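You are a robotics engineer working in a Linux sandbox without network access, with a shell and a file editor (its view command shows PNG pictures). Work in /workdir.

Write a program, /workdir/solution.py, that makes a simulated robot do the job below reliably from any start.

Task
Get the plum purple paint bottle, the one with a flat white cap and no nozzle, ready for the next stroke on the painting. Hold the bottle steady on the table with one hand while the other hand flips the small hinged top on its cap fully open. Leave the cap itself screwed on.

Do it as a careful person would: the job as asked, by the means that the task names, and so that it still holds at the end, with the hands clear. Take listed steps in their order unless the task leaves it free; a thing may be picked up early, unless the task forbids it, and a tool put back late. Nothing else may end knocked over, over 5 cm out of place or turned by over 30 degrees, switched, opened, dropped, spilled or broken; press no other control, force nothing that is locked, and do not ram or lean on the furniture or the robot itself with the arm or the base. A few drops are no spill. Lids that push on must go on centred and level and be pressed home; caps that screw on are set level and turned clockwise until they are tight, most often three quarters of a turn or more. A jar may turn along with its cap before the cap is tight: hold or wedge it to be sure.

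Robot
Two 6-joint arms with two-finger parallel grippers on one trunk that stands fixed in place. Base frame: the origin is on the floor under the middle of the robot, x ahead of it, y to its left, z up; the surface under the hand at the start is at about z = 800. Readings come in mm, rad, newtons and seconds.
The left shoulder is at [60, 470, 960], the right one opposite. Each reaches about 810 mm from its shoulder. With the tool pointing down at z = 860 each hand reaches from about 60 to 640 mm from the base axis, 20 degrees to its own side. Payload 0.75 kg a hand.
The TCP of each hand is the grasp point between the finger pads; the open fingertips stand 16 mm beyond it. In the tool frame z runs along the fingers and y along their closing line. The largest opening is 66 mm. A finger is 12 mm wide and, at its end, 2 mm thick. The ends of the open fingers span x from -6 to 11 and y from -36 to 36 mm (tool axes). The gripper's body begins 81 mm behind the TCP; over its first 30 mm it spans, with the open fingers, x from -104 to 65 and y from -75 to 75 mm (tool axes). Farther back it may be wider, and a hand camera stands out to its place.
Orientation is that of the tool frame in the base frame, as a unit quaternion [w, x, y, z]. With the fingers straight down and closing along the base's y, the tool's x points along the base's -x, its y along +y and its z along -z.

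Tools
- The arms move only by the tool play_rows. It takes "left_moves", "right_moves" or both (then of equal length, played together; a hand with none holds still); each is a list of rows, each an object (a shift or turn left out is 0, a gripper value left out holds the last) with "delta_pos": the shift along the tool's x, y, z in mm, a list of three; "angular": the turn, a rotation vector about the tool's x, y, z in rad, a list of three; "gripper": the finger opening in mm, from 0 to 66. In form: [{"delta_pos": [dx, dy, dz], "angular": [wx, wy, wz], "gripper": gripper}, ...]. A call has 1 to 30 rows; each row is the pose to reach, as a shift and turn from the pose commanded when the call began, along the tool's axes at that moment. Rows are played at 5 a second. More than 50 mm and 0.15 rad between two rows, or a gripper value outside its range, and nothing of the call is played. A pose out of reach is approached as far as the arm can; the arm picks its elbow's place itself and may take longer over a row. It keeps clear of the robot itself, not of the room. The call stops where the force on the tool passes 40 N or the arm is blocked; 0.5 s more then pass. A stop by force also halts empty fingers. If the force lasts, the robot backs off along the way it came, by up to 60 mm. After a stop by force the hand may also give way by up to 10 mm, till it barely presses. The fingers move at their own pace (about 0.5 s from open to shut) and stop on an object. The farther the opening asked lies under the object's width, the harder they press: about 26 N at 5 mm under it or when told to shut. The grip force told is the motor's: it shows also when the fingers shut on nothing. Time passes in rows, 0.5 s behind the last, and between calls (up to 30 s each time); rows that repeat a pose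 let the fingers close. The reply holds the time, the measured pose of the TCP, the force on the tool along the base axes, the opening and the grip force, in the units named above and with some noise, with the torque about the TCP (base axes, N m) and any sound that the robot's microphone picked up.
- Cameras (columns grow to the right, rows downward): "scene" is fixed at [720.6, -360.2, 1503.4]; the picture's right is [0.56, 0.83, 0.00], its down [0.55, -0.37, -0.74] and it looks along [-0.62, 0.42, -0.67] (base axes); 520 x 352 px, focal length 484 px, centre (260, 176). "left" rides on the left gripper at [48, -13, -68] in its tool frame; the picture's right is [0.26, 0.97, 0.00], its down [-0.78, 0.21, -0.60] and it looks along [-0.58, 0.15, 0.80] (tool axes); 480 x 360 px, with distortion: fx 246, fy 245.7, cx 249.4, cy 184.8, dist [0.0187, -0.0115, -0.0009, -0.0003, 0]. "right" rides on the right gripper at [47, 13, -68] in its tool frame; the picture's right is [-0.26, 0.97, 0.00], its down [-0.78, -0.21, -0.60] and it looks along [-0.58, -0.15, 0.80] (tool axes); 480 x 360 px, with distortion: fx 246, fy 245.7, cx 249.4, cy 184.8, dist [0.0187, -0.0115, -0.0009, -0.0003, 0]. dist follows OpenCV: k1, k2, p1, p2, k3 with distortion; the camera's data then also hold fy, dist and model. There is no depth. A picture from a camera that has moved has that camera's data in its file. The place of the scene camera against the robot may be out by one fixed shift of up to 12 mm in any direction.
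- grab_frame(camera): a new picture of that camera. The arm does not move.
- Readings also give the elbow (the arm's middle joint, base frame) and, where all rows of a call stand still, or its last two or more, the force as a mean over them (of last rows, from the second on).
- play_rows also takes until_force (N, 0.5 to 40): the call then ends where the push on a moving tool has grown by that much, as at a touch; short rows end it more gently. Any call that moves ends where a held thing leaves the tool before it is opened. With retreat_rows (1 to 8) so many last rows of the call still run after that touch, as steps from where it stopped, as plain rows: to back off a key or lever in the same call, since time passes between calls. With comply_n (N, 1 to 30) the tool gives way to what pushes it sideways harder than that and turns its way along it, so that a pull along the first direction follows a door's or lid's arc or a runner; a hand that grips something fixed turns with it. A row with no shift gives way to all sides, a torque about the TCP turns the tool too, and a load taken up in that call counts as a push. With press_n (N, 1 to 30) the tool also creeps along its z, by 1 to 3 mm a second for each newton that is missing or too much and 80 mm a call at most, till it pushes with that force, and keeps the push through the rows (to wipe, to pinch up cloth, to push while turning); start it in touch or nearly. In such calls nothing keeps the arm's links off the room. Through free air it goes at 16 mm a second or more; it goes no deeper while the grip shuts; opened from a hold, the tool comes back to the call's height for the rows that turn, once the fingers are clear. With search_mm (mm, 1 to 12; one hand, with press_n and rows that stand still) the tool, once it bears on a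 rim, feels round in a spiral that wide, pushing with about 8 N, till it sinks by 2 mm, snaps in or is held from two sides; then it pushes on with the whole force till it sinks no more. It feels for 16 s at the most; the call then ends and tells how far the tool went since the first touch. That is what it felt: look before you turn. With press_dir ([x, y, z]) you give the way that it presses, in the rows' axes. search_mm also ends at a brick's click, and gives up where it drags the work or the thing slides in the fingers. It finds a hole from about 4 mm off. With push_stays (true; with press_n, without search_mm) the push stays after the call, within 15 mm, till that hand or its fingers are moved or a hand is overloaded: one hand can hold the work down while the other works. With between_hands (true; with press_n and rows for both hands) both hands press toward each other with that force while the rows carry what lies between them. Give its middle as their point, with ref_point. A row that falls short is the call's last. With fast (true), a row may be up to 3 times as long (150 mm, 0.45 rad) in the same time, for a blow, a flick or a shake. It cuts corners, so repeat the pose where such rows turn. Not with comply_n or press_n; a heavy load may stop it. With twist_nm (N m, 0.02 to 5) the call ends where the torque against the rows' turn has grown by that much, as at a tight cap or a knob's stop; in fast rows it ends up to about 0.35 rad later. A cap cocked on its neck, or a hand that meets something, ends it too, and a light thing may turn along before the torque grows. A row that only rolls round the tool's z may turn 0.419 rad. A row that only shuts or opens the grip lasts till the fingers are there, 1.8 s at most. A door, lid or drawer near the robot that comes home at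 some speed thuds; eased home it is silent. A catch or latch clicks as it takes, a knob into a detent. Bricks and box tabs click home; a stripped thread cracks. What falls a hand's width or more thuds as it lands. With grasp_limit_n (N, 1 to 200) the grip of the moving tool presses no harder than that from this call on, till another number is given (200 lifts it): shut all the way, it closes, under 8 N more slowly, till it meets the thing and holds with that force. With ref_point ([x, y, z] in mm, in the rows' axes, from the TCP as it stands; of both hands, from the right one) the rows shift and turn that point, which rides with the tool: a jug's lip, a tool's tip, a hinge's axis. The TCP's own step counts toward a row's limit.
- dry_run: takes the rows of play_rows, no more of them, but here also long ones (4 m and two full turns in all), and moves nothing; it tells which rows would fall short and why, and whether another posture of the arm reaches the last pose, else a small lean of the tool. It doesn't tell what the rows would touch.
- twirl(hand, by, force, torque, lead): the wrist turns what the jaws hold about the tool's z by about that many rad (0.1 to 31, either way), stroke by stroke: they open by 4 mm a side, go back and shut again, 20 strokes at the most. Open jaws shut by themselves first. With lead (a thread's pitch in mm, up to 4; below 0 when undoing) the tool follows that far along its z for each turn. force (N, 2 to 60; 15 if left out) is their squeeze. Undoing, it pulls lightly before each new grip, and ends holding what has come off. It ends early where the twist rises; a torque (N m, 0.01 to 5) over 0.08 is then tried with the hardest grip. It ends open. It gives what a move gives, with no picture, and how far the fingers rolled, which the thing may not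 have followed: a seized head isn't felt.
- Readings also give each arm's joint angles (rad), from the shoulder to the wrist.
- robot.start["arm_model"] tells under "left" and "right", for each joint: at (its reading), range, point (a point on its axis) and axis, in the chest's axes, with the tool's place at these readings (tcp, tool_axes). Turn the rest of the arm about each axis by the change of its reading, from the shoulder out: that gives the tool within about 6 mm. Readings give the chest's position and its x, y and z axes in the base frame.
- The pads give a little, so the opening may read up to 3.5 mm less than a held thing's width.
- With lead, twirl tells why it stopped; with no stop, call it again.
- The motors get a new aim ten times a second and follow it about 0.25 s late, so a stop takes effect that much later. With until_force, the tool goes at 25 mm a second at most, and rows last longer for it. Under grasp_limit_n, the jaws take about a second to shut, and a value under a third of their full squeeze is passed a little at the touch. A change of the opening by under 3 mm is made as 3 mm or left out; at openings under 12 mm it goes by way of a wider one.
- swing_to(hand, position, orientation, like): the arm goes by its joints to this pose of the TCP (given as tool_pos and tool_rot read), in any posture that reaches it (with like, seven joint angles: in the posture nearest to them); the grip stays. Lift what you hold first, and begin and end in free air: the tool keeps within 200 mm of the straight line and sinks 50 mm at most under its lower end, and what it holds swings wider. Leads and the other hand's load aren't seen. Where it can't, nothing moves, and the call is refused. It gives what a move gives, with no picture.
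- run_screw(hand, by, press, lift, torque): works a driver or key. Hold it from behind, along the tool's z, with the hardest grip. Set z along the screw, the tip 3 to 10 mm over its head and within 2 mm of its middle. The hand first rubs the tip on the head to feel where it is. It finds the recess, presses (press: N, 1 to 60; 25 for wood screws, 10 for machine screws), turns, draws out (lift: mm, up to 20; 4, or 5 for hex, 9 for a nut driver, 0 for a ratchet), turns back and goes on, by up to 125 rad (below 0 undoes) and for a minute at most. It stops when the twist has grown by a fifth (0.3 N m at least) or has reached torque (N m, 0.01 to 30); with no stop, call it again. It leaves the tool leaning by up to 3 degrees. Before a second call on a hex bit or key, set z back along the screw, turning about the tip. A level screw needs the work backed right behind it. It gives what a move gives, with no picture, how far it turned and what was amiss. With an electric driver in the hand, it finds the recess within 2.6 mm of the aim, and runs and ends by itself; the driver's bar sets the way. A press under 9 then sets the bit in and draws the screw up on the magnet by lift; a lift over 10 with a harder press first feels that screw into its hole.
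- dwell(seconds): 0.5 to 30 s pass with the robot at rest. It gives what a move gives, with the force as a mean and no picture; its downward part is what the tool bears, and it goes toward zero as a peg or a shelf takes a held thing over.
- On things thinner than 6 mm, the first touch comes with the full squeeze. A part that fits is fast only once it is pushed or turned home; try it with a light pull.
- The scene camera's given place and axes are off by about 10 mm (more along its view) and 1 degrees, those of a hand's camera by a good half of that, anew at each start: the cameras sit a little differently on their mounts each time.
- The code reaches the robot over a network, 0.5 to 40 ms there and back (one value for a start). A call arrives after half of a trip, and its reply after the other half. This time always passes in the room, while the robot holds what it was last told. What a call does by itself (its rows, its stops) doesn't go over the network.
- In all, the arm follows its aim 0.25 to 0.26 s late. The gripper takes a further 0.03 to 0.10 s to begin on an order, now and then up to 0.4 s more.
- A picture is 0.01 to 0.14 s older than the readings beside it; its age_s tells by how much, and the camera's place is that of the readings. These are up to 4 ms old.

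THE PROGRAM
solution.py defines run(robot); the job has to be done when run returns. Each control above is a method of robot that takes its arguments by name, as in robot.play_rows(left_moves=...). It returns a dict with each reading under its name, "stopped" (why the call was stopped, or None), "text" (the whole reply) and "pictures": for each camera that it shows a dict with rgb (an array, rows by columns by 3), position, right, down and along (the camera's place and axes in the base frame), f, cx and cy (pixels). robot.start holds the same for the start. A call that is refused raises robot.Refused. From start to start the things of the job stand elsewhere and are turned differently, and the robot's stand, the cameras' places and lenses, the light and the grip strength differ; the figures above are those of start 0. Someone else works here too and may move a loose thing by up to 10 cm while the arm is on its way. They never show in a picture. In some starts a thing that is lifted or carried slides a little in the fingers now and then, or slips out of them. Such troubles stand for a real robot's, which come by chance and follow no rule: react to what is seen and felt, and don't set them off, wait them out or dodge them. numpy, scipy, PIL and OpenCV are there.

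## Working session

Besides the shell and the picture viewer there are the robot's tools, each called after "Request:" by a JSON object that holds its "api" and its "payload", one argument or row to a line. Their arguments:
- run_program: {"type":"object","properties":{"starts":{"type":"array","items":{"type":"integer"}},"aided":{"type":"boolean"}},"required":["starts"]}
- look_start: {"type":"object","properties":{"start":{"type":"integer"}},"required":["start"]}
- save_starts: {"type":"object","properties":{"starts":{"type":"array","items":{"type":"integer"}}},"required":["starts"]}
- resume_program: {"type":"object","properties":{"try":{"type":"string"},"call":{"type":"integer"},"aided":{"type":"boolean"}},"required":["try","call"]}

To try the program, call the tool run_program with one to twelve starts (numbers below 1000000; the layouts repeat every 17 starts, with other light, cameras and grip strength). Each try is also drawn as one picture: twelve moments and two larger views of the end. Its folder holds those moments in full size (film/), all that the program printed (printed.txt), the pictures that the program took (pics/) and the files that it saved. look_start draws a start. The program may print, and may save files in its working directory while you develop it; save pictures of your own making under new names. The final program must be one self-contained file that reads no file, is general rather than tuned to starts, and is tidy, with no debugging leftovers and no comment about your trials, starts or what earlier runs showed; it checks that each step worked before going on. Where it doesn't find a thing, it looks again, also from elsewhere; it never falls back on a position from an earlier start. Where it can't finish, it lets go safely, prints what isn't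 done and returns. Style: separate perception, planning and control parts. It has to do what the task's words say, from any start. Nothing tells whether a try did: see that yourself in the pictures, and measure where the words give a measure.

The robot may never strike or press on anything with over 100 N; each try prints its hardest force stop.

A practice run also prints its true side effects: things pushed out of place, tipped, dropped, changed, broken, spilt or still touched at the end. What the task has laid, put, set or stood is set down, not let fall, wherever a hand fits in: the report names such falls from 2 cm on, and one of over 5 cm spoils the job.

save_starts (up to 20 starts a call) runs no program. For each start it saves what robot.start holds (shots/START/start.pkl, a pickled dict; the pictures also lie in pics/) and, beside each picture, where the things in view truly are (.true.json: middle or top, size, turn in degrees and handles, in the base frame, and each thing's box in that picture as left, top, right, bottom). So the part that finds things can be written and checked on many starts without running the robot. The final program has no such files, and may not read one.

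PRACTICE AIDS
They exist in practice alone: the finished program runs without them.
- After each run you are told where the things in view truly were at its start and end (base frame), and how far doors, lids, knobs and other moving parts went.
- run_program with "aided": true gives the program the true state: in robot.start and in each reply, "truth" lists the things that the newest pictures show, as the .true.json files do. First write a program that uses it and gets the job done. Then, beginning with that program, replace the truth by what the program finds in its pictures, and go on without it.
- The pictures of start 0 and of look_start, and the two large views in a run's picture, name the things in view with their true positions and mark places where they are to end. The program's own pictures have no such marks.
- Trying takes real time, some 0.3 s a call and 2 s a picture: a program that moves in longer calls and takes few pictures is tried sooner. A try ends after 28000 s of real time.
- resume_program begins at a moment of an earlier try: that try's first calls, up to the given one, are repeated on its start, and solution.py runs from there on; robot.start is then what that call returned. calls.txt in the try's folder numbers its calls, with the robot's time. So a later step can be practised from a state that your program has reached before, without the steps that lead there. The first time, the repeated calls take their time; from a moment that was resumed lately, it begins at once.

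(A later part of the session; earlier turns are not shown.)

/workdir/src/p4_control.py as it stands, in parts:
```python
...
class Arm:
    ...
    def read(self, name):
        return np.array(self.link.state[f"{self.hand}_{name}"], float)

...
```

```bash
cd /workdir && cat dev/e7.py dev/dbg.py dev/build.sh dev/load.py dev/cache.py dev/v5.py
```

```text
def run(robot):
    link=Link(robot);arms={h:Arm(link,h) for h in HANDS};eyes={h:HandEye(h) for h in HANDS}
    for h in HANDS: eyes[h].calibrate(robot.start['pictures'][h],66)
    def look(h,guess,spread=30,shut=True,tag=''):
        pic=link.picture(h);v=View(eyes[h].in_base(pic),eyes[h].finger_mask(pic,arms[h].gap))
        b=fit_bottle(v,guess,spread,shut);note('see',tag,h,b.top,np.degrees(b.axis[:2]),b.cap_share,b.body_share);tr();return b
    def swing(A,q):
        obst=np.vstack([bottle_balls(c),arms[other(A.hand)].balls])
        route=plan_swing(A.kin,A.joints,q,obst)
        for r in route: A.swing(r)
        rep(A,'swing%d'%len(route),A.kin.forward(q)[0])
    try:
        lid=truth(robot.start,'plum flip top'); c=np.array(lid['centre']);tab=heading_of(np.array(lid['handles'][0])-c)
        f,fa,ha=plan_job({h:a.kin for h,a in arms.items()},c,tab)
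        F,H=arms[f],arms[other(f)]
        note(f,fa,ha,tab,'skew',wrap(tab+180-fa))
        for A in (H,F): swing(A,lookout(A.kin,c))
        for cam in ('scene','left','right'): link.picture(cam)
        swing(F,plan_top_view(F.kin,c,H.balls))
        b=Bottle(c+UP*3)
        bf=look(f,b,tag='top')
        Rh=tool_axes(ha,HOLD_PITCH,0)
        swing(H,posture(H.kin,b.at(220)-level_dir(ha)*170,Rh)[0])
        for back in (130,65):
            p=b.at(HOLD_HEIGHT)-level_dir(ha)*back
            H.settle(p,Rh,4,2);rep(H,'hold',p)
            if back==130: H.gauge_friction();note('band',H.raw[[1,3]]*1000,H.sag*1000,np.linalg.norm((H.pose[0]-H.kin.shoulder)[:2]))
            b=look(H.hand,b)
        z=Rh[:,2];y=unit(np.cross(b.axis,z));Rh=np.column_stack([np.cross(y,z),y,z])
        for back in (30,0,0):
            p=b.at(HOLD_HEIGHT)-level_dir(ha)*back
            H.settle(p,Rh,(5,1,3),3,12);rep(H,'hold',p)
            b2=look(H.hand,b,6);off=H.pose[1].T@(b2.at(HOLD_HEIGHT)-H.pose[0]);note('offset',off)
            d=b2.at(HOLD_HEIGHT)-b.at(HOLD_HEIGHT);b=Bottle(b.top+d*[1,1,0],b.axis)
            if back==0 and abs(off[1])<1: break
        H.grip(0,6,grasp_limit_n=20);rep(H,'grip')
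        b2=look(H.hand,b,6);note('offset',H.pose[1].T@(b2.at(HOLD_HEIGHT)-H.pose[0]))
        H.bear_down();rep(H,'bear')
        b=look(f,bf,tag='top')
        Rf=flip_axes(f,fa)
        p=flip_position(f,Rf,b,tab,(23,45))-level_dir(fa)*50
        swing(F,posture(F.kin,p,Rf)[0])
        p=flip_position(f,Rf,b,tab,(23,0))-level_dir(fa)*50
        F.settle(p,Rf,5,1);F.gauge_friction();note('band',F.raw[[1,3]]*1000,F.sag*1000,np.linalg.norm((F.pose[0]-F.kin.shoulder)[:2]));rep(F,'pre',p);b=look(f,b)
        def nail(b):
            p,R=F.pose;return b.tab_axes(tab)@(p+R@nail_point(f,Rf,tab)-b.top)
        for back in (14,0):
            p=flip_position(f,Rf,b,tab,BELOW_TAB)-level_dir(fa)*back
            F.settle(p,Rf,(2,2.5,2),3);rep(F,'pre',p);b=look(f,b,8)
        note('nail',nail(b))
        def ang(): n=nail(b);return np.degrees(np.arctan2(n[2]-2.3+6,n[0]+15.3))
        for w in LIFT+SWEEP+[(-32,12),(-35,12)]:
            ps=[flip_position(f,Rf,b,tab,w)]
            F.follow(ps,Rf,4,free=w in SWEEP);rep(F,'flip',ps[-1]);note('nail',w,nail(b),ang());link.picture(f);tr()
            if w==SWEEP[0] or w==SWEEP[1]:
                pass
            if ang()>136: break
        for w,back in (((-5,18),0),((10,20),25),((23,10),45)):
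            p=flip_position(f,Rf,b,tab,w)-level_dir(fa)*back
            F.follow([p],Rf,10);rep(F,'out',p);b2=look(f,b,8,False)
        F.follow([F.pose[0]+UP*55],Rf)
        link.picture('scene')
        swing(F,plan_top_view(F.kin,c,H.balls));look(f,bf,20,False,'top')
        H.grip(66,4);rep(H,'open');link.picture(f);tr()
        p=H.pose[0]-level_dir(ha)*70
        H.follow([p],Rh,12);rep(H,'away',p);look(H.hand,b,30,False)
        H.follow([p-level_dir(ha)*60,p-level_dir(ha)*90+UP*130],Rh);link.picture(f)
        for A in (H,F): swing(A,lookout(A.kin,c))
        for cam in ('scene','left','right'): link.picture(cam)
        tr()
    finally:
        savelog(robot)

import pickle
np.set_printoptions(precision=1,suppress=True,linewidth=220)
LOG=[];NOTES=[]
_call=Link.call
def _logged(self,name,**a):
    r=_call(self,name,**a); LOG.append((name,a,r)); return r
Link.call=_logged
def note(*a): NOTES.append(f'{len(LOG)} '+' '.join(str(np.round(x,2)) if isinstance(x,(float,np.floating)) else str(x) for x in a))
def savelog(robot):
    pickle.dump((robot.start,LOG),open('log.pkl','wb')); open('notes.txt','w').write('\n'.join(NOTES)+'\n')
def truth(r,name):
    t=[t for t in r.get('truth',[]) if t['name']==name]
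    return t[0] if t else None
def rep(a,tag='',target=None):
    r=a.link.state;h=a.hand
    extra=[l for l in r['text'].split('\n') if not l.startswith(('left','right','chest','clock'))]
    note(tag,h[0],np.array(r[h+'_tool_pos']),'err',None if target is None else a.pose[0]-target,'F',r[h+'_ft_force'],'gap',r[h+'_finger_gap'],r[h+'_grip_force'],'lag',((a.aim-a.joints)*1000).round().astype(int),r['stopped'] or '',extra or '')
def tr():
    r=LOG[-1][2];lid=truth(r,'plum flip top');b=truth(r,'plum paint bottle');c=truth(r,'plum bottle cap')
    note('   TRUE lid',lid and lid['now'],b and (b['centre'],b['yaw'],b['tilt']),c and (c['centre'],c['yaw']))
cd /workdir; cat src/p1_base.py src/p2_see.py src/p3_plan.py src/p4_control.py dev/dbg.py $1 > solution.py
for f in ['p1_base','p2_see','p3_plan']: exec(open(f'/workdir/src/{f}.py').read())
import pickle,json,time,glob,sys
np.set_printoptions(precision=1,suppress=True,linewidth=220)
def truth(r,name):
    t=[t for t in r.get('truth',[]) if t['name']==name]
    return t[0] if t else None
def pics(d):
    st,log=pickle.load(open(d+'/log.pkl','rb'))[:2];state=st;out=[]
    for i,(n,a,r) in enumerate(log,1):
        if 'left_tool_pos' in r: state=r
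        if n=='grab_frame':
            c=a['camera'];out.append((i,c,r['pictures'][c],state.get(c+'_finger_gap'),r))
    return st,out
def draw(view,b,size=300,half=None,label='',extra=None):
    cam=view.camera;pts,ways,cap=b.outline(cam);u=cam.project(b.place(pts,cap))
    c=cam.project(b.at(160));half=half or int(np.clip(45*cam.focal[0]/np.linalg.norm(b.top-cam.position),30,150));s=size/(2*half)
    M=np.array([[s,0,size/2-s*c[0]],[0,s,size/2-s*c[1]]])
    im=cv2.warpAffine(np.ascontiguousarray(cam.picture['rgb'][...,::-1]),M,(size,size),flags=cv2.INTER_CUBIC)
    im=(255*(im/255.)**0.8).astype('uint8')
    for p,k,v in zip(u,cap,view.shows(u)):
        if v: cv2.circle(im,tuple((16*(M@np.r_[p,1])).astype(int)),12,[(0,255,0),(0,0,255),(255,80,0),(0,255,255)][k],-1,cv2.LINE_AA,4)
    if extra is not None:
        for p in cam.project(extra): cv2.circle(im,tuple((16*(M@np.r_[p,1])).astype(int)),12,(255,128,0),-1,cv2.LINE_AA,4)
    cv2.putText(im,label,(3,13),0,0.45,(0,255,255),1);return im
def sheet(L,cols,out='dev/m.png'):
    L=list(L)
    while len(L)%cols: L.append(L[0]*0)
    cv2.imwrite(out,np.vstack([np.hstack(L[i:i+cols]) for i in range(0,len(L),cols)]))
def view_of(e):
    if e['cam']=='scene': return View(given_camera(e['pic']))
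    eye=HandEye(e['cam']);eye.error=e['err'];return View(eye.in_base(e['pic']),eye.finger_mask(e['pic'],e['gap']))
def seen_of(e):
    t,a,_=e['seen'];return t,np.r_[np.radians(a),1]
"""cache of views: (run, call, camera, kind, picture, eye error, gap, truth)"""
exec(open('/workdir/dev/load.py').read())
import re,os
out=[]
for d in sorted(sum([glob.glob(p) for p in sys.argv[2:]],[])):
    st,P=pics(d);eyes={h:HandEye(h) for h in HANDS}
    for h in HANDS: eyes[h].calibrate(st['pictures'][h],66)
    L=open(d+'/notes.txt').read().split('\n');f=L[0].split()[1];tab=float(L[0].split()[4])
    seen={};kind={};last=None
    for l in L:
        w=l.split()
        if len(w)>2 and w[1]=='see':
            v=re.findall(r'\[([^\]]*)\]',l);seen[int(w[0])]=(np.array(v[0].split(),float),np.array(v[1].split(),float),'top' in l)
        elif len(w)>2 and w[1] in('flip','out','pre','hold','grip','open','away'): last=w[1]
        if len(w)>2: kind[int(w[0])]=last
    lid=0;yaw=tab+90
    for i,c,pic,gap,r in P:
        t=truth(r,'plum flip top');b=truth(r,'plum bottle cap') or truth(r,'plum paint bottle')
        if t: lid=t['now']
        if b: yaw=b['yaw']
        out.append(dict(run=d[5:],i=i,cam=c,flipper=f,kind='top' if i in seen and seen[i][2] else kind.get(i),pic=pic,err=None if c=='scene' else eyes[c].error,gap=gap,lid=lid,tab=yaw-90,seen=seen.get(i),true=b and np.array(b['centre'])))
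pickle.dump(out,open(sys.argv[1],'wb'));print(len(out))
exec(open('/workdir/dev/load.py').read())
from multiprocessing import Pool
V=pickle.load(open(sys.argv[1],'rb'));jobs=[];last={}
for e in V:
    if e['cam']!=e['flipper']: continue
    key=(e['run'],'top' if e['kind']=='top' else 'side')
    if e['seen'] and e['lid']<1: last[key]=seen_of(e)
    if key in last and e['kind'] in sys.argv[2].split(','): jobs.append((e,last[key]))
def f(j):
    e,(t,a)=j;v=view_of(e);t0=time.time();b=measure_lid(v,Bottle(t,a,e['tab']));t0=time.time()-t0
    tag=e['run'].split('start')[1]+'#%d'%e['i']
    return tag,e['lid'],b.lid,b.cap_share,b.body_share,b.lid_share,np.linalg.norm(b.top-t),t0,draw(v,b,size=240,half=int(42*246/np.linalg.norm(b.top-v.camera.position)),label='%s %.0f/%.0f s%.2f'%(tag,b.lid,e['lid'],b.lid_share))
R=Pool(2).map(f,jobs)
print(len(R),np.mean([r[7] for r in R]));print(' | '.join('%s %.0f:%+.0f %.1f/%.1f/%.1f d%.0f'%(r[0],r[1],r[2]-r[1],*r[3:7]) for r in R))
R.sort(key=lambda r:-abs(r[2]-r[1]));sheet([r[-1] for r in R[:24]],8)
```

```bash
cd /workdir && sed -n 118,150p src/p2_see.py; cat runs/010_start13/notes.txt | cut -c1-220; cat runs/010_start13/printed.txt | head -30; ls runs/010_start13
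```

```text
    def in_base(self, picture):
        position, axes = self.tool_pose(picture)
        camera = self.on_tool(picture)
        return Camera(picture, position + axes @ camera.position, camera.axes @ axes.T)

    def outline(self, picture, gap, error=None):
        camera = self.on_tool(picture, error)
        points, ways = finger_outline(gap)
        pixels = camera.project(points)
        along = unit(camera.project(points + 0.2 * ways[:, 0]) - pixels)
        normals = np.c_[along[:, 1], -along[:, 0]]
        middles = camera.project(np.c_[np.full(len(points), 2.0), np.sign(points[:, 1]) * gap / 2, np.zeros(len(points))])
        return points, pixels, normals * np.sign(np.sum((pixels - middles) * normals, axis=1))[:, None]

    def calibrate(self, picture, gap):
        """Fit the camera's place to the fingers' outline; tells which share of the outline agrees."""
        light = gaussian_filter(np.sqrt(picture["rgb"].mean(axis=2) + 4.0), 0.8)

        def rise(inner, outer):
            return sample(light, outer) - sample(light, inner)

        def merit(error):
            _, pixels, normals = self.outline(picture, gap, error)
            return np.clip(rise(pixels - 4 * normals, pixels + 4 * normals), -2.0, 2.5).mean()

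        error = self.error
        if not self.matches:
            steps = np.arange(-16.0, 16.1, 2.0)
            grid = [np.r_[np.array([a, b, c]) @ self.axes, 0, 0, 0] for a in steps for b in steps for c in steps[::2]]
            error = max(grid, key=merit)
        for reach in (8, 4, 2) if not self.matches else (3, 2):
            points, pixels, normals = self.outline(picture, gap, error)
0 left -102.83 86.82 28.07 skew -49.1
1 swing1 r [ 264.1 -252.2 1124.4] err [-1.2 -0.8  4.4] F [8.0, 10.3, 10.2] gap 66.0 0.0 lag [ -3 -30   0   8   0  -9  -6]  
2 swing1 l [ 218.7  217.6 1124.9] err [-1.   1.7  4.9] F [5.6, -9.9, 9.4] gap 66.0 0.2 lag [  1 -26   0   5  -5  -7  -2]  
6 swing1 l [ 413.4 -120.9 1036.9] err [ 0.3  0.8 -5.6] F [-13.9, 24.6, -6.8] gap 66.0 0.1 lag [  2  -8   0 -15  -1  -9  -2]  
7 see top left [413.9 -85.9 969.3] [3.5 1.7] 1.0 1.0
7    TRUE lid -0.0 ([414.0, -93.0, 880.0], 118.0, 0) ([414.0, -93.0, 956.0], 118.0)
8 swing1 r [ 404.6 -263.  1019.8] err [ 0.2 -0.2 -0.2] F [2.8, 0.9, 6.5] gap 66.0 0.0 lag [-3 -2  0  6 13 -3 -6]  
9 hold r [ 407.3 -223.5  894.9] err [ 0.5 -0.7 -0.1] F [-12.4, -4.5, 6.1] gap 66.0 0.1 lag [  4   1   0 -12   8   2  -7]  
11 band [18.3  8. ] [  0.9 -20.2   0.   -6.4   4.3   4.9  -3.2] 430.65
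12 see  right [ 430.  -107.1  985.1] [-3.4 -5.8] 0.96 0.71
12    TRUE lid -0.0 ([414.0, -93.0, 880.0], 118.0, 0) ([414.0, -93.0, 956.0], 118.0)
13 hold r [ 430.1 -164.7  911.3] err [-0.7 -0.3  0.7] F [-13.5, -4.8, 5.4] gap 66.0 0.1 lag [  4   0   0 -19   2  -2   5]  
14 see  right [ 428.7 -104.   983.6] [-2.8 -5.1] 0.98 0.76
14    TRUE lid -0.0 ([414.0, -93.0, 880.0], 118.0, 0) ([414.0, -93.0, 956.0], 118.0)
15 hold r [ 430.5 -127.3  908.4] err [-0.2  0.  -0.6] F [-14.0, -6.2, 5.4] gap 66.0 0.1 lag [  4  -1   0 -15  10  -1  -2]  
16 see  right [ 426.6 -104.5  980.6] [-2.6 -4.8] 0.95 0.79
16    TRUE lid -0.0 ([414.0, -93.0, 880.0], 118.0, 0) ([414.0, -93.0, 956.0], 118.0)
16 offset [-5.3  1.8 28.6]
17 hold r [430.2 -98.2 909.3] err [0.2 0.  0.3] F [-13.0, -7.4, 6.0] gap 66.0 0.1 lag [  5  -4   0 -13  10  -7   2]  
18 see  right [ 426.2 -102.3  982.2] [-2.1 -3.2] 0.24 0.79
18    TRUE lid -0.0 ([414.0, -93.0, 880.0], 118.0, 0) ([414.0, -93.0, 956.0], 118.0)
18 offset [1.8 1.4 0.6]
19 hold r [428.8 -98.1 906.7] err [-0.1 -0.1 -2.3] F [14.6, 6.2, -10.2] gap 66.0 0.0 lag [  4 -42   0  -2   2   0   3]  
20 see  right [ 425.5 -103.1  982.6] [-1.9 -3. ] 0.12 0.81
20    TRUE lid -0.0 ([414.0, -93.0, 880.0], 118.0, 0) ([414.0, -93.0, 956.0], 118.0)
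20 offset [-0.7  0.7 -1.4]
21 grip r [428.3 -98.4 906.6] err None F [11.0, 4.1, -3.6] gap 53.0 18.0 lag [  3 -40   0  -4   1   1   1]  
22 see  right [ 425.3 -103.2  982.9] [-2.2 -3.1] 0.12 0.91
22    TRUE lid -0.0 ([413.0, -93.0, 880.0], 118.0, 0) ([413.0, -93.0, 957.0], 118.0)
22 offset [-1.2  0.1 -1.1]
23 bear r [428.3 -98.4 906.5] err None F [6.1, 1.3, 1.6] gap 53.0 16.9 lag [  1 -11   0  -3  -1   0   0]  
24 see top left [412.3 -86.2 969.6] [3.2 1.5] 1.0 0.88
24    TRUE lid -0.0 ([413.0, -93.0, 880.0], 118.0, 0) ([413.0, -93.0, 957.0], 118.0)
27 swing3 l [ 454.   -19.8 1044.8] err [-0.3 -0.2 -4.2] F [-10.3, 6.9, 0.5] gap 66.0 0.1 lag [-1 -7  0 -4  9 -1 -4]  
30 band [23.5 10.5] [ -0.6 -28.6   0.   -8.5   8.   -0.1  -3. ] 631.3
30 pre l [454.2 -23.3 992.9] err [  2.4  -2.6 -11.2] F [-18.4, 13.9, 0.9] gap 66.0 0.0 lag [  1  -7   0 -18   6  -3   1]  
31 see  left [426.  -84.7 991.5] [2.6 4. ] 0.81 0.65
31    TRUE lid -0.0 ([413.0, -93.0, 880.0], 118.0, 0) ([413.0, -93.0, 957.0], 118.0)
32 pre l [ 456.8  -55.2 1014.1] err [-0.2  0.1  0.3] F [-21.3, 17.6, -0.7] gap 66.0 0.1 lag [  1  -2   0 -24   6   1   1]  
33 see  left [423.4 -86.4 989.4] [2.9 3.5] 0.72 0.65
33    TRUE lid -0.0 ([413.0, -93.0, 880.0], 118.0, 0) ([413.0, -93.0, 957.0], 118.0)
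34 pre l [ 451.1  -70.6 1011.5] err [-0.2 -0.  -0.1] F [-20.8, 18.0, -1.1] gap 66.0 0.0 lag [  1  -2   0 -30  -2   2  13]  
35 see  left [423.1 -86.7 987.8] [2.3 3.9] 0.67 0.63
35    TRUE lid -0.0 ([413.0, -93.0, 880.0], 118.0, 0) ([413.0, -93.0, 957.0], 118.0)
35 nail [ 22.9  -0.1 -10.7]
36 flip l [ 445.   -74.2 1009.7] err [ 3.6  1.8 -1.2] F [25.8, -18.9, -3.0] gap 66.0 0.0 lag [  7 -51   0  -1   5  -1   5]  
36 nail (12.0, -12.0) [ 16.    0.2 -12.9] -16.44
37    TRUE lid -0.0 ([413.0, -93.0, 880.0], 118.0, 0) ([413.0, -93.0, 957.0], 118.0)
38 flip l [ 444.4  -74.8 1018.1] err [ 2.7  0.6 -1.8] F [0.8, 0.7, -9.2] gap 66.0 0.2 lag [  4 -53   0 -15   8   8  -1]  
38 nail (12.0, -3.0) [15.  -0.5 -4.7] -1.91
39    TRUE lid 1.0 ([413.0, -93.0, 880.0], 118.0, 0) ([412.0, -93.0, 957.0], 118.0)
40 flip l [ 443.8  -74.1 1020.9] err [ 3.5  1.7 -7.1] F [5.2, -4.2, -8.6] gap 66.0 0.1 lag [  8 -61   0  -2   8   1   4]  
40 nail (10.0, 5.0) [14.3  0.5 -1.8] 3.64
41    TRUE lid 6.0 ([412.0, -93.0, 880.0], 118.0, 1) ([411.0, -92.0, 957.0], 118.0)
42 flip l [ 437.5  -77.5 1037.7] err [2.2 0.7 3.3] F [22.2, -15.6, -0.4] gap 65.9 0.0 lag [  5 -47   0  -1   3  -1   3]  
42 nail (4.0, 11.0) [ 5.9 -0.8 14.5] 40.66
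43    TRUE lid 38.4 ([412.0, -93.0, 880.0], 118.0, 0) ([412.0, -94.0, 957.0], 118.0)
44 flip l [ 430.6  -80.7 1043.7] err [4.1 2.1 6.6] F [24.0, -17.6, 2.0] gap 65.8 0.1 lag [  8 -42   0   1   1  -1  -1]  
44 nail (-6.0, 13.0) [-2.  -0.8 19.9] 60.65
45    TRUE lid 55.7 ([412.0, -93.0, 880.0], 118.0, 0) ([412.0, -94.0, 957.0], 118.0)
46 flip l [ 414.5  -88.7 1048.1] err [-3.2 -1.3 10.4] F [19.0, -17.1, 4.8] gap 65.2 0.1 lag [  2 -28   0  -2  -6   2  -3]  
46 nail (-16.0, 13.0) [-20.1  -0.6  23.1] 100.22
47    TRUE lid 89.2 ([412.0, -94.0, 880.0], 118.0, 0) ([412.0, -94.0, 957.0], 118.0)
48 flip l [ 404.6  -93.2 1041.2] err [-4.3 -1.1  2.8] F [11.1, -9.8, 2.9] gap 66.0 0.1 lag [ -3 -22   0   0   1  -3  -1]  
48 nail (-26.0, 13.0) [-30.2   1.   15.5] 127.8
49    TRUE lid 130.0 ([413.0, -93.0, 880.0], 118.0, 0) ([412.0, -94.0, 957.0], 118.0)
50 flip l [ 405.6  -93.3 1035.2] err [ 2.1  1.7 -2.6] F [13.7, -11.3, 2.7] gap 66.0 0.0 lag [  2 -26   0   0  15  -3  -9]  
50 nail (-32, 12) [-29.1   0.9   9.6] 136.15
51    TRUE lid 130.0 ([413.0, -93.0, 880.0], 118.0, 0) ([412.0, -94.0, 957.0], 118.0)
52 out l [ 430.6  -82.1 1026.1] err [  3.   -0.2 -15.9] F [-21.9, 18.0, -0.8] gap 66.0 0.1 lag [ -4  -5   0 -14  11   7  -5]  
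53 see  left [421.  -85.4 987. ] [1.9 5.5] 0.67 0.68
53    TRUE lid 130.0 ([412.0, -93.0, 880.0], 118.0, 0) ([412.0, -93.0, 956.0], 118.0)
54 out l [ 447.7  -50.3 1039.4] err [ 1.3  0.1 -3.6] F [23.3, -18.8, -0.7] gap 66.0 0.0 lag [ -3 -49   0   2   7   7  -2]  
55 see  left [420.7 -86.3 990.2] [2.  5.1] 0.76 0.64
55    TRUE lid 130.0 ([412.0, -93.0, 880.0], 118.0, 0) ([412.0, -93.0, 956.0], 118.0)
56 out l [ 461.9  -25.  1030.4] err [-0.1  0.5 -1.7] F [23.2, -16.9, -0.4] gap 66.0 0.1 lag [ -3 -47   0  -4   7   9   1]  
57 see  left [421.8 -87.7 990.7] [2.8 2.8] 0.57 0.71
57    TRUE lid 130.0 ([412.0, -93.0, 880.0], 118.0, 0) ([412.0, -93.0, 956.0], 118.0)
62 swing3 l [ 434.5  -97.8 1033.9] err [-0.6 -1.4 -6.3] F [-6.6, 10.0, -1.0] gap 66.0 0.1 lag [ -2 -10   0  -3   0  -2   0]  
63 see top left [411.4 -87.8 960.2] [ 1.8 -1. ] 1.0 0.66
63    TRUE lid 130.0 ([412.0, -94.0, 880.0], 118.0, 0) ([412.0, -94.0, 956.0], 118.0)
64 open r [427.8 -98.8 906. ] err None F [1.4, -0.2, 2.7] gap 66.0 0.0 lag [ 1 -9  0 -6  1  3 -1]  
65    TRUE lid 130.0 ([412.0, -94.0, 880.0], 118.0, 0) ([412.0, -94.0, 956.0], 118.0)
66 away r [ 424.2 -167.6  906.8] err [0.3 1.1 0.8] F [14.1, 5.4, -10.4] gap 66.0 0.0 lag [ -4 -39   0   1  -3  11  -7]  
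67 see  right [ 426.9 -106.5  983.2] [-2.7 -4.5] 0.64 0.8
67    TRUE lid 130.0 ([412.0, -94.0, 880.0], 118.0, 0) ([412.0, -94.0, 956.0], 118.0)
70 swing1 r [ 263.9 -253.  1122.4] err [-1.4 -1.6  2.4] F [2.7, 0.6, -9.6] gap 66.0 0.0 lag [  2 -27   0 -16  -1   4   0]  
71 swing1 l [ 217.6  218.4 1124.9] err [-2.1  2.5  4.9] F [7.3, -10.6, 6.9] gap 66.0 0.1 lag [ -3 -23   0   2   2   4 -10]  
74    TRUE lid 130.0 ([412.0, -94.0, 880.0], 118.0, 0) ([412.0, -94.0, 956.0], 118.0)
calls.txt
film
film.png
log.pkl
notes.txt
pics
printed.txt
solution.py
```

```bash
cd /workdir && python dev/v5.py dev/views.pkl flip 2>&1 | cut -c1-7000
```

```text
183 0.7795612030341977
0#40 -0:-2 0.9/0.5/0.9 d2 | 0#42 -0:-1 1.0/0.5/1.0 d2 | 0#44 46:+2 0.8/0.6/0.8 d1 | 0#46 64:+2 0.8/0.7/0.8 d1 | 0#48 100:+3 0.9/0.6/0.9 d1 | 0#50 130:+1 0.9/0.4/1.0 d2 | 0#52 130:+1 0.9/0.4/1.0 d3 | 0#54 130:+1 0.9/0.3/1.0 d8 | 0#56 130:+2 0.9/0.3/1.0 d11 | 1#43 -0:+0 0.9/0.6/1.0 d3 | 1#45 15:-1 0.8/0.5/0.9 d1 | 1#47 40:-1 0.9/0.3/0.8 d2 | 1#49 59:-1 0.9/0.3/0.9 d2 | 1#51 89:-1 0.8/0.3/0.8 d3 | 1#53 119:-1 0.7/0.5/0.7 d4 | 1#55 126:-1 0.8/0.6/0.8 d3 | 1#57 130:-2 0.8/0.5/0.8 d4 | 1#59 130:-2 0.8/0.5/0.8 d4 | 10#35 -0:+1 0.8/0.6/1.0 d1 | 10#37 -0:+1 0.9/0.6/1.0 d1 | 10#39 23:+1 0.9/0.8/1.0 d1 | 10#41 40:-2 0.9/0.8/0.9 d2 | 10#43 63:-1 0.8/0.8/0.8 d3 | 10#45 95:-1 0.8/0.6/0.8 d1 | 10#47 124:-3 0.8/0.6/0.8 d2 | 10#49 130:-3 0.9/0.5/0.9 d2 | 10#51 130:-3 0.9/0.5/0.9 d2 | 2#37 -0:-1 0.8/0.5/0.9 d1 | 2#39 1:-2 0.8/0.3/1.0 d2 | 2#41 18:-0 0.9/0.2/1.0 d1 | 2#43 38:+1 0.9/0.3/1.0 d1 | 2#45 61:-0 0.9/0.3/0.9 d2 | 2#47 94:-0 0.7/0.4/0.7 d1 | 2#49 121:-0 0.9/0.4/0.9 d2 | 2#51 130:+1 0.9/0.4/0.9 d3 | 2#53 130:+1 0.9/0.4/0.9 d3 | 3#33 -0:-4 0.7/0.4/0.5 d2 | 3#35 -0:-3 0.7/0.5/0.5 d3 | 3#37 -0:-2 0.7/0.5/0.6 d3 | 3#39 36:-1 0.8/0.7/0.8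 d2 | 3#41 62:-2 0.7/0.6/0.6 d3 | 3#43 93:-1 0.6/0.4/0.5 d2 | 3#45 120:-4 0.6/0.4/0.5 d3 | 3#47 130:-2 0.7/0.3/0.7 d3 | 3#49 130:-1 0.7/0.3/0.7 d5 | 4#38 -0:-0 0.8/0.3/1.0 d3 | 4#40 6:-0 0.8/0.3/1.0 d2 | 4#42 26:+3 0.9/0.3/0.9 d2 | 4#44 45:-4 0.8/0.2/0.8 d2 | 4#46 67:-1 0.8/0.3/0.8 d1 | 4#48 97:+1 0.8/0.4/0.9 d2 | 4#50 126:-1 0.9/0.4/0.9 d2 | 4#52 130:-1 0.9/0.3/0.9 d2 | 4#54 130:-1 0.9/0.3/0.9 d2 | 5#38 -0:-1 0.8/0.6/0.9 d2 | 5#40 -0:-1 0.8/0.5/0.9 d2 | 5#42 9:-1 0.9/0.5/0.9 d3 | 5#44 41:+1 0.8/0.7/0.6 d5 | 5#46 60:-13 0.7/0.3/0.6 d6 | 5#48 80:+2 0.8/0.1/0.9 d6 | 5#50 82:-1 0.3/0.0/0.5 d5 | 5#52 130:-1 0.4/0.1/0.5 d7 | 6#38 -0:-0 0.8/0.5/0.9 d0 | 6#40 -0:-0 0.9/0.5/1.0 d1 | 6#42 26:+0 0.9/0.3/0.9 d1 | 6#44 39:+1 0.9/0.3/0.8 d2 | 6#46 65:+5 0.7/0.3/0.6 d3 | 6#48 104:+1 0.8/0.3/0.7 d3 | 6#50 130:-0 0.8/0.4/0.8 d3 | 6#52 130:-0 0.8/0.4/0.8 d3 | 6#54 130:-0 0.9/0.4/0.8 d3 | 7#37 -0:-0 0.9/0.7/1.0 d1 | 7#39 -0:-1 0.9/0.6/1.0 d1 | 7#41 -0:-1 0.9/0.7/1.0 d1 | 7#43 37:+1 0.9/0.2/1.0 d2 | 7#45 63:+0 0.9/0.4/0.8 d3 | 7#47 100:-7 0.6/0.4/0.8 d3 | 7#49 130:+1 0.9/0.4/0.9 d4 | 7#51 130:+1 0.9/0.4/0.9 d4 | 7#53 130:+0 0.9/0.4/0.9 d5 | 8#38 -0:-1 0.9/0.6/0.9 d1 | 8#40 -0:-3 0.8/0.6/0.6 d2 | 8#42 17:+0 1.0/0.7/1.0 d1 | 8#44 43:+1 0.8/0.6/0.8 d0 | 8#46 68:-0 0.8/0.6/0.8 d1 | 8#48 99:-0 0.7/0.6/0.6 d3 | 8#50 127:-1 0.7/0.6/0.7 d2 | 8#52 130:+1 0.8/0.6/0.8 d3 | 8#54 130:+0 0.8/0.7/0.8 d3 | 9#35 -0:-0 0.9/0.5/0.9 d2 | 9#37 -0:-0 0.9/0.4/1.0 d3 | 9#39 -0:+1 0.9/0.5/0.9 d5 | 9#41 34:-1 0.9/0.8/0.9 d3 | 9#43 61:+2 0.9/0.7/0.8 d6 | 9#45 90:+1 0.9/0.4/0.9 d6 | 9#47 109:+2 0.9/0.4/0.9 d7 | 9#49 127:+3 0.9/0.3/1.0 d7 | 11#33 -0:+2 0.8/0.6/0.7 d5 | 11#35 -0:+2 0.8/0.6/0.7 d4 | 11#37 -0:+2 0.7/0.6/0.5 d6 | 11#39 38:+6 0.5/0.5/0.3 d7 | 11#41 66:+0 0.7/0.7/0.6 d4 | 11#43 87:+1 0.7/0.6/0.6 d5 | 11#45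 119:-1 0.7/0.6/0.6 d4 | 11#47 130:-3 0.7/0.6/0.5 d5 | 12#35 -0:-0 0.9/0.6/1.0 d4 | 12#37 -0:+1 0.8/0.7/0.9 d4 | 12#39 13:-6 0.8/0.7/0.9 d5 | 12#41 40:+1 0.8/0.8/0.8 d2 | 12#43 63:+1 0.8/0.6/0.7 d3 | 12#45 88:+1 0.8/0.4/0.8 d3 | 12#47 117:-1 0.9/0.4/0.8 d3 | 12#49 130:+1 0.9/0.3/0.8 d4 | 13#37 -0:-1 0.9/0.7/0.9 d1 | 13#39 1:-2 0.9/0.7/1.0 d3 | 13#41 6:-2 0.8/0.6/1.0 d4 | 13#43 38:+0 0.7/0.8/0.8 d3 | 13#45 56:-1 0.8/0.8/0.8 d4 | 13#47 89:-4 0.7/0.6/0.7 d5 | 13#49 130:-1 0.8/0.5/0.7 d5 | 13#51 130:-1 0.8/0.6/0.8 d5 | 14#33 -0:+1 0.7/0.5/0.9 d2 | 14#35 0:-0 0.7/0.5/0.8 d2 | 14#37 23:+41 0.3/0.8/0.3 d3 | 14#39 42:-3 0.5/0.7/0.4 d4 | 14#41 62:+2 0.8/0.7/0.8 d2 | 14#43 92:+3 0.7/0.6/0.7 d2 | 14#45 118:-2 0.7/0.4/0.6 d1 | 14#47 130:-2 0.8/0.3/1.0 d1 | 14#49 130:-1 0.8/0.3/1.0 d2 | 15#35 -0:+0 0.8/0.5/0.9 d1 | 15#37 -0:+1 0.9/0.5/0.9 d2 | 15#39 -0:+1 0.9/0.5/0.9 d4 | 15#41 38:-0 0.8/0.6/0.7 d1 | 15#43 59:+2 0.8/0.4/0.7 d1 | 15#45 92:+0 0.9/0.3/0.9 d1 | 15#47 121:-2 0.9/0.2/1.0 d1 | 15#49 130:+1 0.9/0.1/1.0 d2 | 15#51 130:+1 0.9/0.1/1.0 d3 | 16#34 -0:-1 0.9/0.6/0.9 d4 | 16#36 -0:-0 0.9/0.5/0.9 d3 | 16#38 -0:+1 0.8/0.5/0.8 d5 | 16#40 30:+7 0.5/0.7/0.4 d7 | 16#42 49:-14 0.8/0.5/0.7 d9 | 16#44 78:+3 0.8/0.4/0.8 d5 | 16#46 116:+1 0.9/0.3/0.9 d6 | 16#48 130:-24 0.6/0.2/0.5 d6 | 16#50 130:-116 0.6/0.3/0.3 d2 | 17#38 -0:-1 0.8/0.5/0.9 d2 | 17#40 -0:+1 0.8/0.6/0.9 d3 | 17#42 22:+0 0.8/0.8/0.8 d2 | 17#44 42:+1 0.8/0.8/0.7 d1 | 17#46 64:+1 0.7/0.7/0.6 d2 | 17#48 87:-1 0.9/0.5/1.0 d1 | 17#50 121:-2 0.9/0.4/0.9 d2 | 17#52 130:-1 0.9/0.3/1.0 d4 | 18#37 -0:-0 0.9/0.4/0.9 d1 | 18#39 -0:-1 1.0/0.4/1.0 d2 | 18#41 1:-1 0.9/0.4/0.9 d2 | 18#43 11:-2 1.0/0.3/1.0 d3 | 18#45 56:+0 1.0/0.4/1.0 d2 | 18#47 94:+0 1.0/0.2/1.0 d3 | 18#49 126:-0 1.0/0.4/1.0 d3 | 18#51 130:+0 1.0/0.4/1.0 d3 | 18#53 130:+0 1.0/0.4/1.0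 d4 | 19#37 -0:-1 0.8/0.6/0.9 d0 | 19#39 -0:-1 0.8/0.7/0.9 d0 | 19#41 20:+0 0.9/0.5/1.0 d0 | 19#43 38:+1 0.8/0.2/0.8 d1 | 19#45 59:-1 0.8/0.3/0.7 d1 | 19#47 95:+1 0.7/0.3/0.7 d2 | 19#49 125:+0 0.9/0.3/0.9 d2 | 19#51 130:+1 0.9/0.4/0.9 d2 | 19#53 130:+1 0.9/0.4/0.9 d3 | 20#33 -0:-1 0.8/0.7/0.7 d2 | 20#35 -0:-1 0.8/0.7/0.7 d3 | 20#37 20:-2 0.9/0.8/0.9 d3 | 20#39 38:-1 1.0/0.6/1.0 d2 | 20#41 64:-91 0.9/0.4/0.5 d5 | 20#43 89:+1 0.8/0.2/0.7 d2 | 20#45 121:-3 0.7/0.2/0.7 d2 | 20#47 130:+0 0.7/0.1/0.8 d3 | 20#49 130:+3 0.7/0.1/0.8 d4
```

```bash
cd /workdir && cat > dev/st1.py <<'E'
import glob,re,numpy as np
np.set_printoptions(precision=2,suppress=True,linewidth=200)
S={}
for d in sorted(glob.glob('runs/009*')+glob.glob('runs/010*')+glob.glob('runs/007*')):
    L=open(d+'/notes.txt').read().split('\n');k=0;prev=None
    print(d[5:],L[0],[l for l in L if 'TRUE' in l][0].split('(')[1][:22])
    n={}
    for l in L:
        w=l.split()
        if len(w)>2 and w[1] in('flip','out','pre','hold','grip','open','away','bear'): last=w[1]
        if len(w)>2 and w[1]=='see':
            kind='top' if w[2]=='top' else last;n[kind]=n.get(kind,0)+1
            v=re.findall(r'\[([^\]]*)\]',l);top=np.array(v[0].split(),float)
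            S.setdefault((kind,n[kind]),[]).append([float(w[-2]),float(w[-1]),0 if prev is None else np.linalg.norm((top-prev)[:2]),0 if prev is None else abs(top-prev)[2]]);prev=top
for k,v in S.items(): v=np.array(v);print(k,len(v),'min',v.min(0),'med',np.median(v,0),'max',v.max(0))
E
python dev/st1.py; cat dev/plan_t.py
```

```text
007_start0 0 right 51.93 -55.17 -141.84 skew -13.77 [435.0, -69.0, 880.0],
007_start1 0 left -76.23 87.21 30.96 skew -72.8 [529.0, -114.0, 880.0]
009_start10 0 right 81.56 -105.29 -56.31 skew 42.13 [436.0, -73.0, 880.0],
009_start2 0 left -114.04 72.21 10.01 skew -55.95 [378.0, -60.0, 880.0],
009_start3 0 right 31.96 -75.75 -166.76 skew -18.72 [457.0, -113.0, 880.0]
009_start4 0 right 116.98 -74.9 -10.01 skew 53.01 [408.0, -25.0, 880.0],
009_start5 0 right 73.75 -34.78 -113.63 skew -7.38 [459.0, 74.0, 880.0], 
009_start6 0 right 103.64 -78.07 -20.56 skew 55.8 [478.0, 5.0, 880.0], 7
009_start7 0 left -95.2 87.26 23.63 skew -61.17 [510.0, 17.0, 880.0], 
009_start8 0 left -91.56 83.12 23.63 skew -64.81 [488.0, -69.0, 880.0],
009_start9 0 left -61.93 54.35 141.84 skew 23.77 [561.0, 20.0, 880.0], 
010_start11 0 right 69.48 -41.46 -103.24 skew 7.28 [326.0, -19.0, 880.0],
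010_start12 0 left -38.83 63.35 149.04 skew 7.86 [438.0, 38.0, 880.0], 
010_start13 0 left -102.83 86.82 28.07 skew -49.1 [414.0, -93.0, 880.0],
010_start14 0 right 24.02 -83.49 176.63 skew -27.38 [358.0, -127.0, 880.0]
010_start15 0 right 30.87 -74.78 -176.63 skew -27.51 [444.0, -74.0, 880.0],
010_start16 0 right 70.35 -43.41 -110.56 skew -0.9 [428.0, -26.0, 880.0],
010_start17 0 right 56.93 -55.17 -141.84 skew -18.78 [435.0, -69.0, 880.0],
010_start18 0 left -71.24 87.21 30.96 skew -77.8 [529.0, -114.0, 880.0]
010_start19 0 left -114.04 72.21 10.01 skew -55.95 [378.0, -60.0, 880.0],
010_start20 0 right 31.97 -75.74 -166.76 skew -18.73 [457.0, -113.0, 880.0]
('top', 1) 21 min [0.71 0.88 0.   0.  ] med [0.88 1.   0.   0.  ] max [1. 1. 0. 0.]
('hold', 1) 21 min [0.76 0.65 4.02 0.9 ] med [ 0.96  0.78 13.1   8.1 ] max [ 1.    0.89 26.62 20.9 ]
('hold', 2) 21 min [0.71 0.64 0.36 0.1 ] med [0.96 0.78 3.36 1.2 ] max [1.   0.87 8.93 6.7 ]
('hold', 3) 21 min [0.73 0.63 0.5  0.1 ] med [0.95 0.79 1.3  1.5 ] max [1.   0.84 3.36 3.2 ]
('hold', 4) 21 min [0.   0.71 0.41 0.1 ] med [0.38 0.8  1.88 1.1 ] max [1.   0.96 3.19 5.2 ]
('grip', 1) 21 min [0.   0.62 0.22 0.  ] med [0.5  0.8  1.26 0.3 ] max [1.   0.98 5.26 2.4 ]
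('top', 2) 21 min [0.75 0.76 2.64 0.3 ] med [ 0.88  0.91 12.02  5.1 ] max [ 1.    0.96 25.11 14.5 ]
('pre', 1) 21 min [0.5  0.45 0.72 0.1 ] med [0.81 0.64 7.4  4.4 ] max [ 0.96  0.75 26.52 21.9 ]
('pre', 2) 21 min [0.63 0.38 0.22 0.  ] med [0.79 0.53 1.63 0.7 ] max [0.93 0.75 3.5  3.1 ]
('pre', 3) 21 min [0.62 0.41 0.14 0.  ] med [0.8  0.55 0.72 0.6 ] max [0.96 0.77 1.24 3.2 ]
('out', 1) 21 min [0.65 0.04 0.7  0.1 ] med [0.88 0.46 2.24 1.9 ] max [1.   0.88 6.03 7.5 ]
('out', 2) 21 min [0.51 0.47 0.2  0.  ] med [0.8  0.71 1.84 2.  ] max [ 1.    0.91 10.22 13.3 ]
('out', 3) 21 min [0.41 0.4  0.41 0.5 ] med [0.72 0.66 1.91 1.8 ] max [ 0.99  0.77  7.34 12.6 ]
('top', 3) 21 min [0.   0.39 0.85 0.  ] med [0.48 0.75 8.92 4.3 ] max [ 1.    0.92 29.43 59.7 ]
('away', 1) 21 min [0.2  0.71 1.4  0.3 ] med [ 0.55  0.8  13.83  9.  ] max [ 0.64  0.87 25.52 53.4 ]
('away', 2) 2 min [0.65 0.01 5.06 3.3 ] med [ 0.77  0.26 46.84 11.  ] max [ 0.89  0.51 88.62 18.7 ]
('hold', 5) 10 min [0.  0.7 0.  0.1] med [0.53 0.81 0.37 0.3 ] max [1.   0.96 1.1  6.9 ]
exec(open('/workdir/dev/load.py').read())
for s in range(17):
    st=pickle.load(open(f'shots/{s}/start.pkl','rb'))
    T=json.load(open(f'shots/{s}/pics/000_scene.true.json'))['things']
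    lid=[t for t in T if t['name']=='plum flip top'][0];c=np.array(lid['centre']);tab=heading_of(np.array(lid['handles'][0])-c)
    kins={h:Kinematics(st['arm_model'][h],np.array(st['chest position']),st['chest axes']) for h in HANDS}
    t=time.time();p=plan_job(kins,c,tab);t=time.time()-t
    b=Bottle(c+UP*3);ax=flip_axes(p.flipper,p.flip_heading)
    q=posture(kins[p.flipper],flip_position(p.flipper,ax,b,tab,LIFT[0]),ax);qh=posture(kins[other(p.flipper)],b.at(95),tool_axes(p.hold_heading,15,0))
    print(s,c,round(tab),p.flipper,round(p.flip_heading),round(p.hold_heading),'skew',round(wrap(tab+180-p.flip_heading)),np.degrees(q[0]).round(),round(q[1],1),np.degrees(qh[0]).round(),round(qh[1],1),round(t,2))
```

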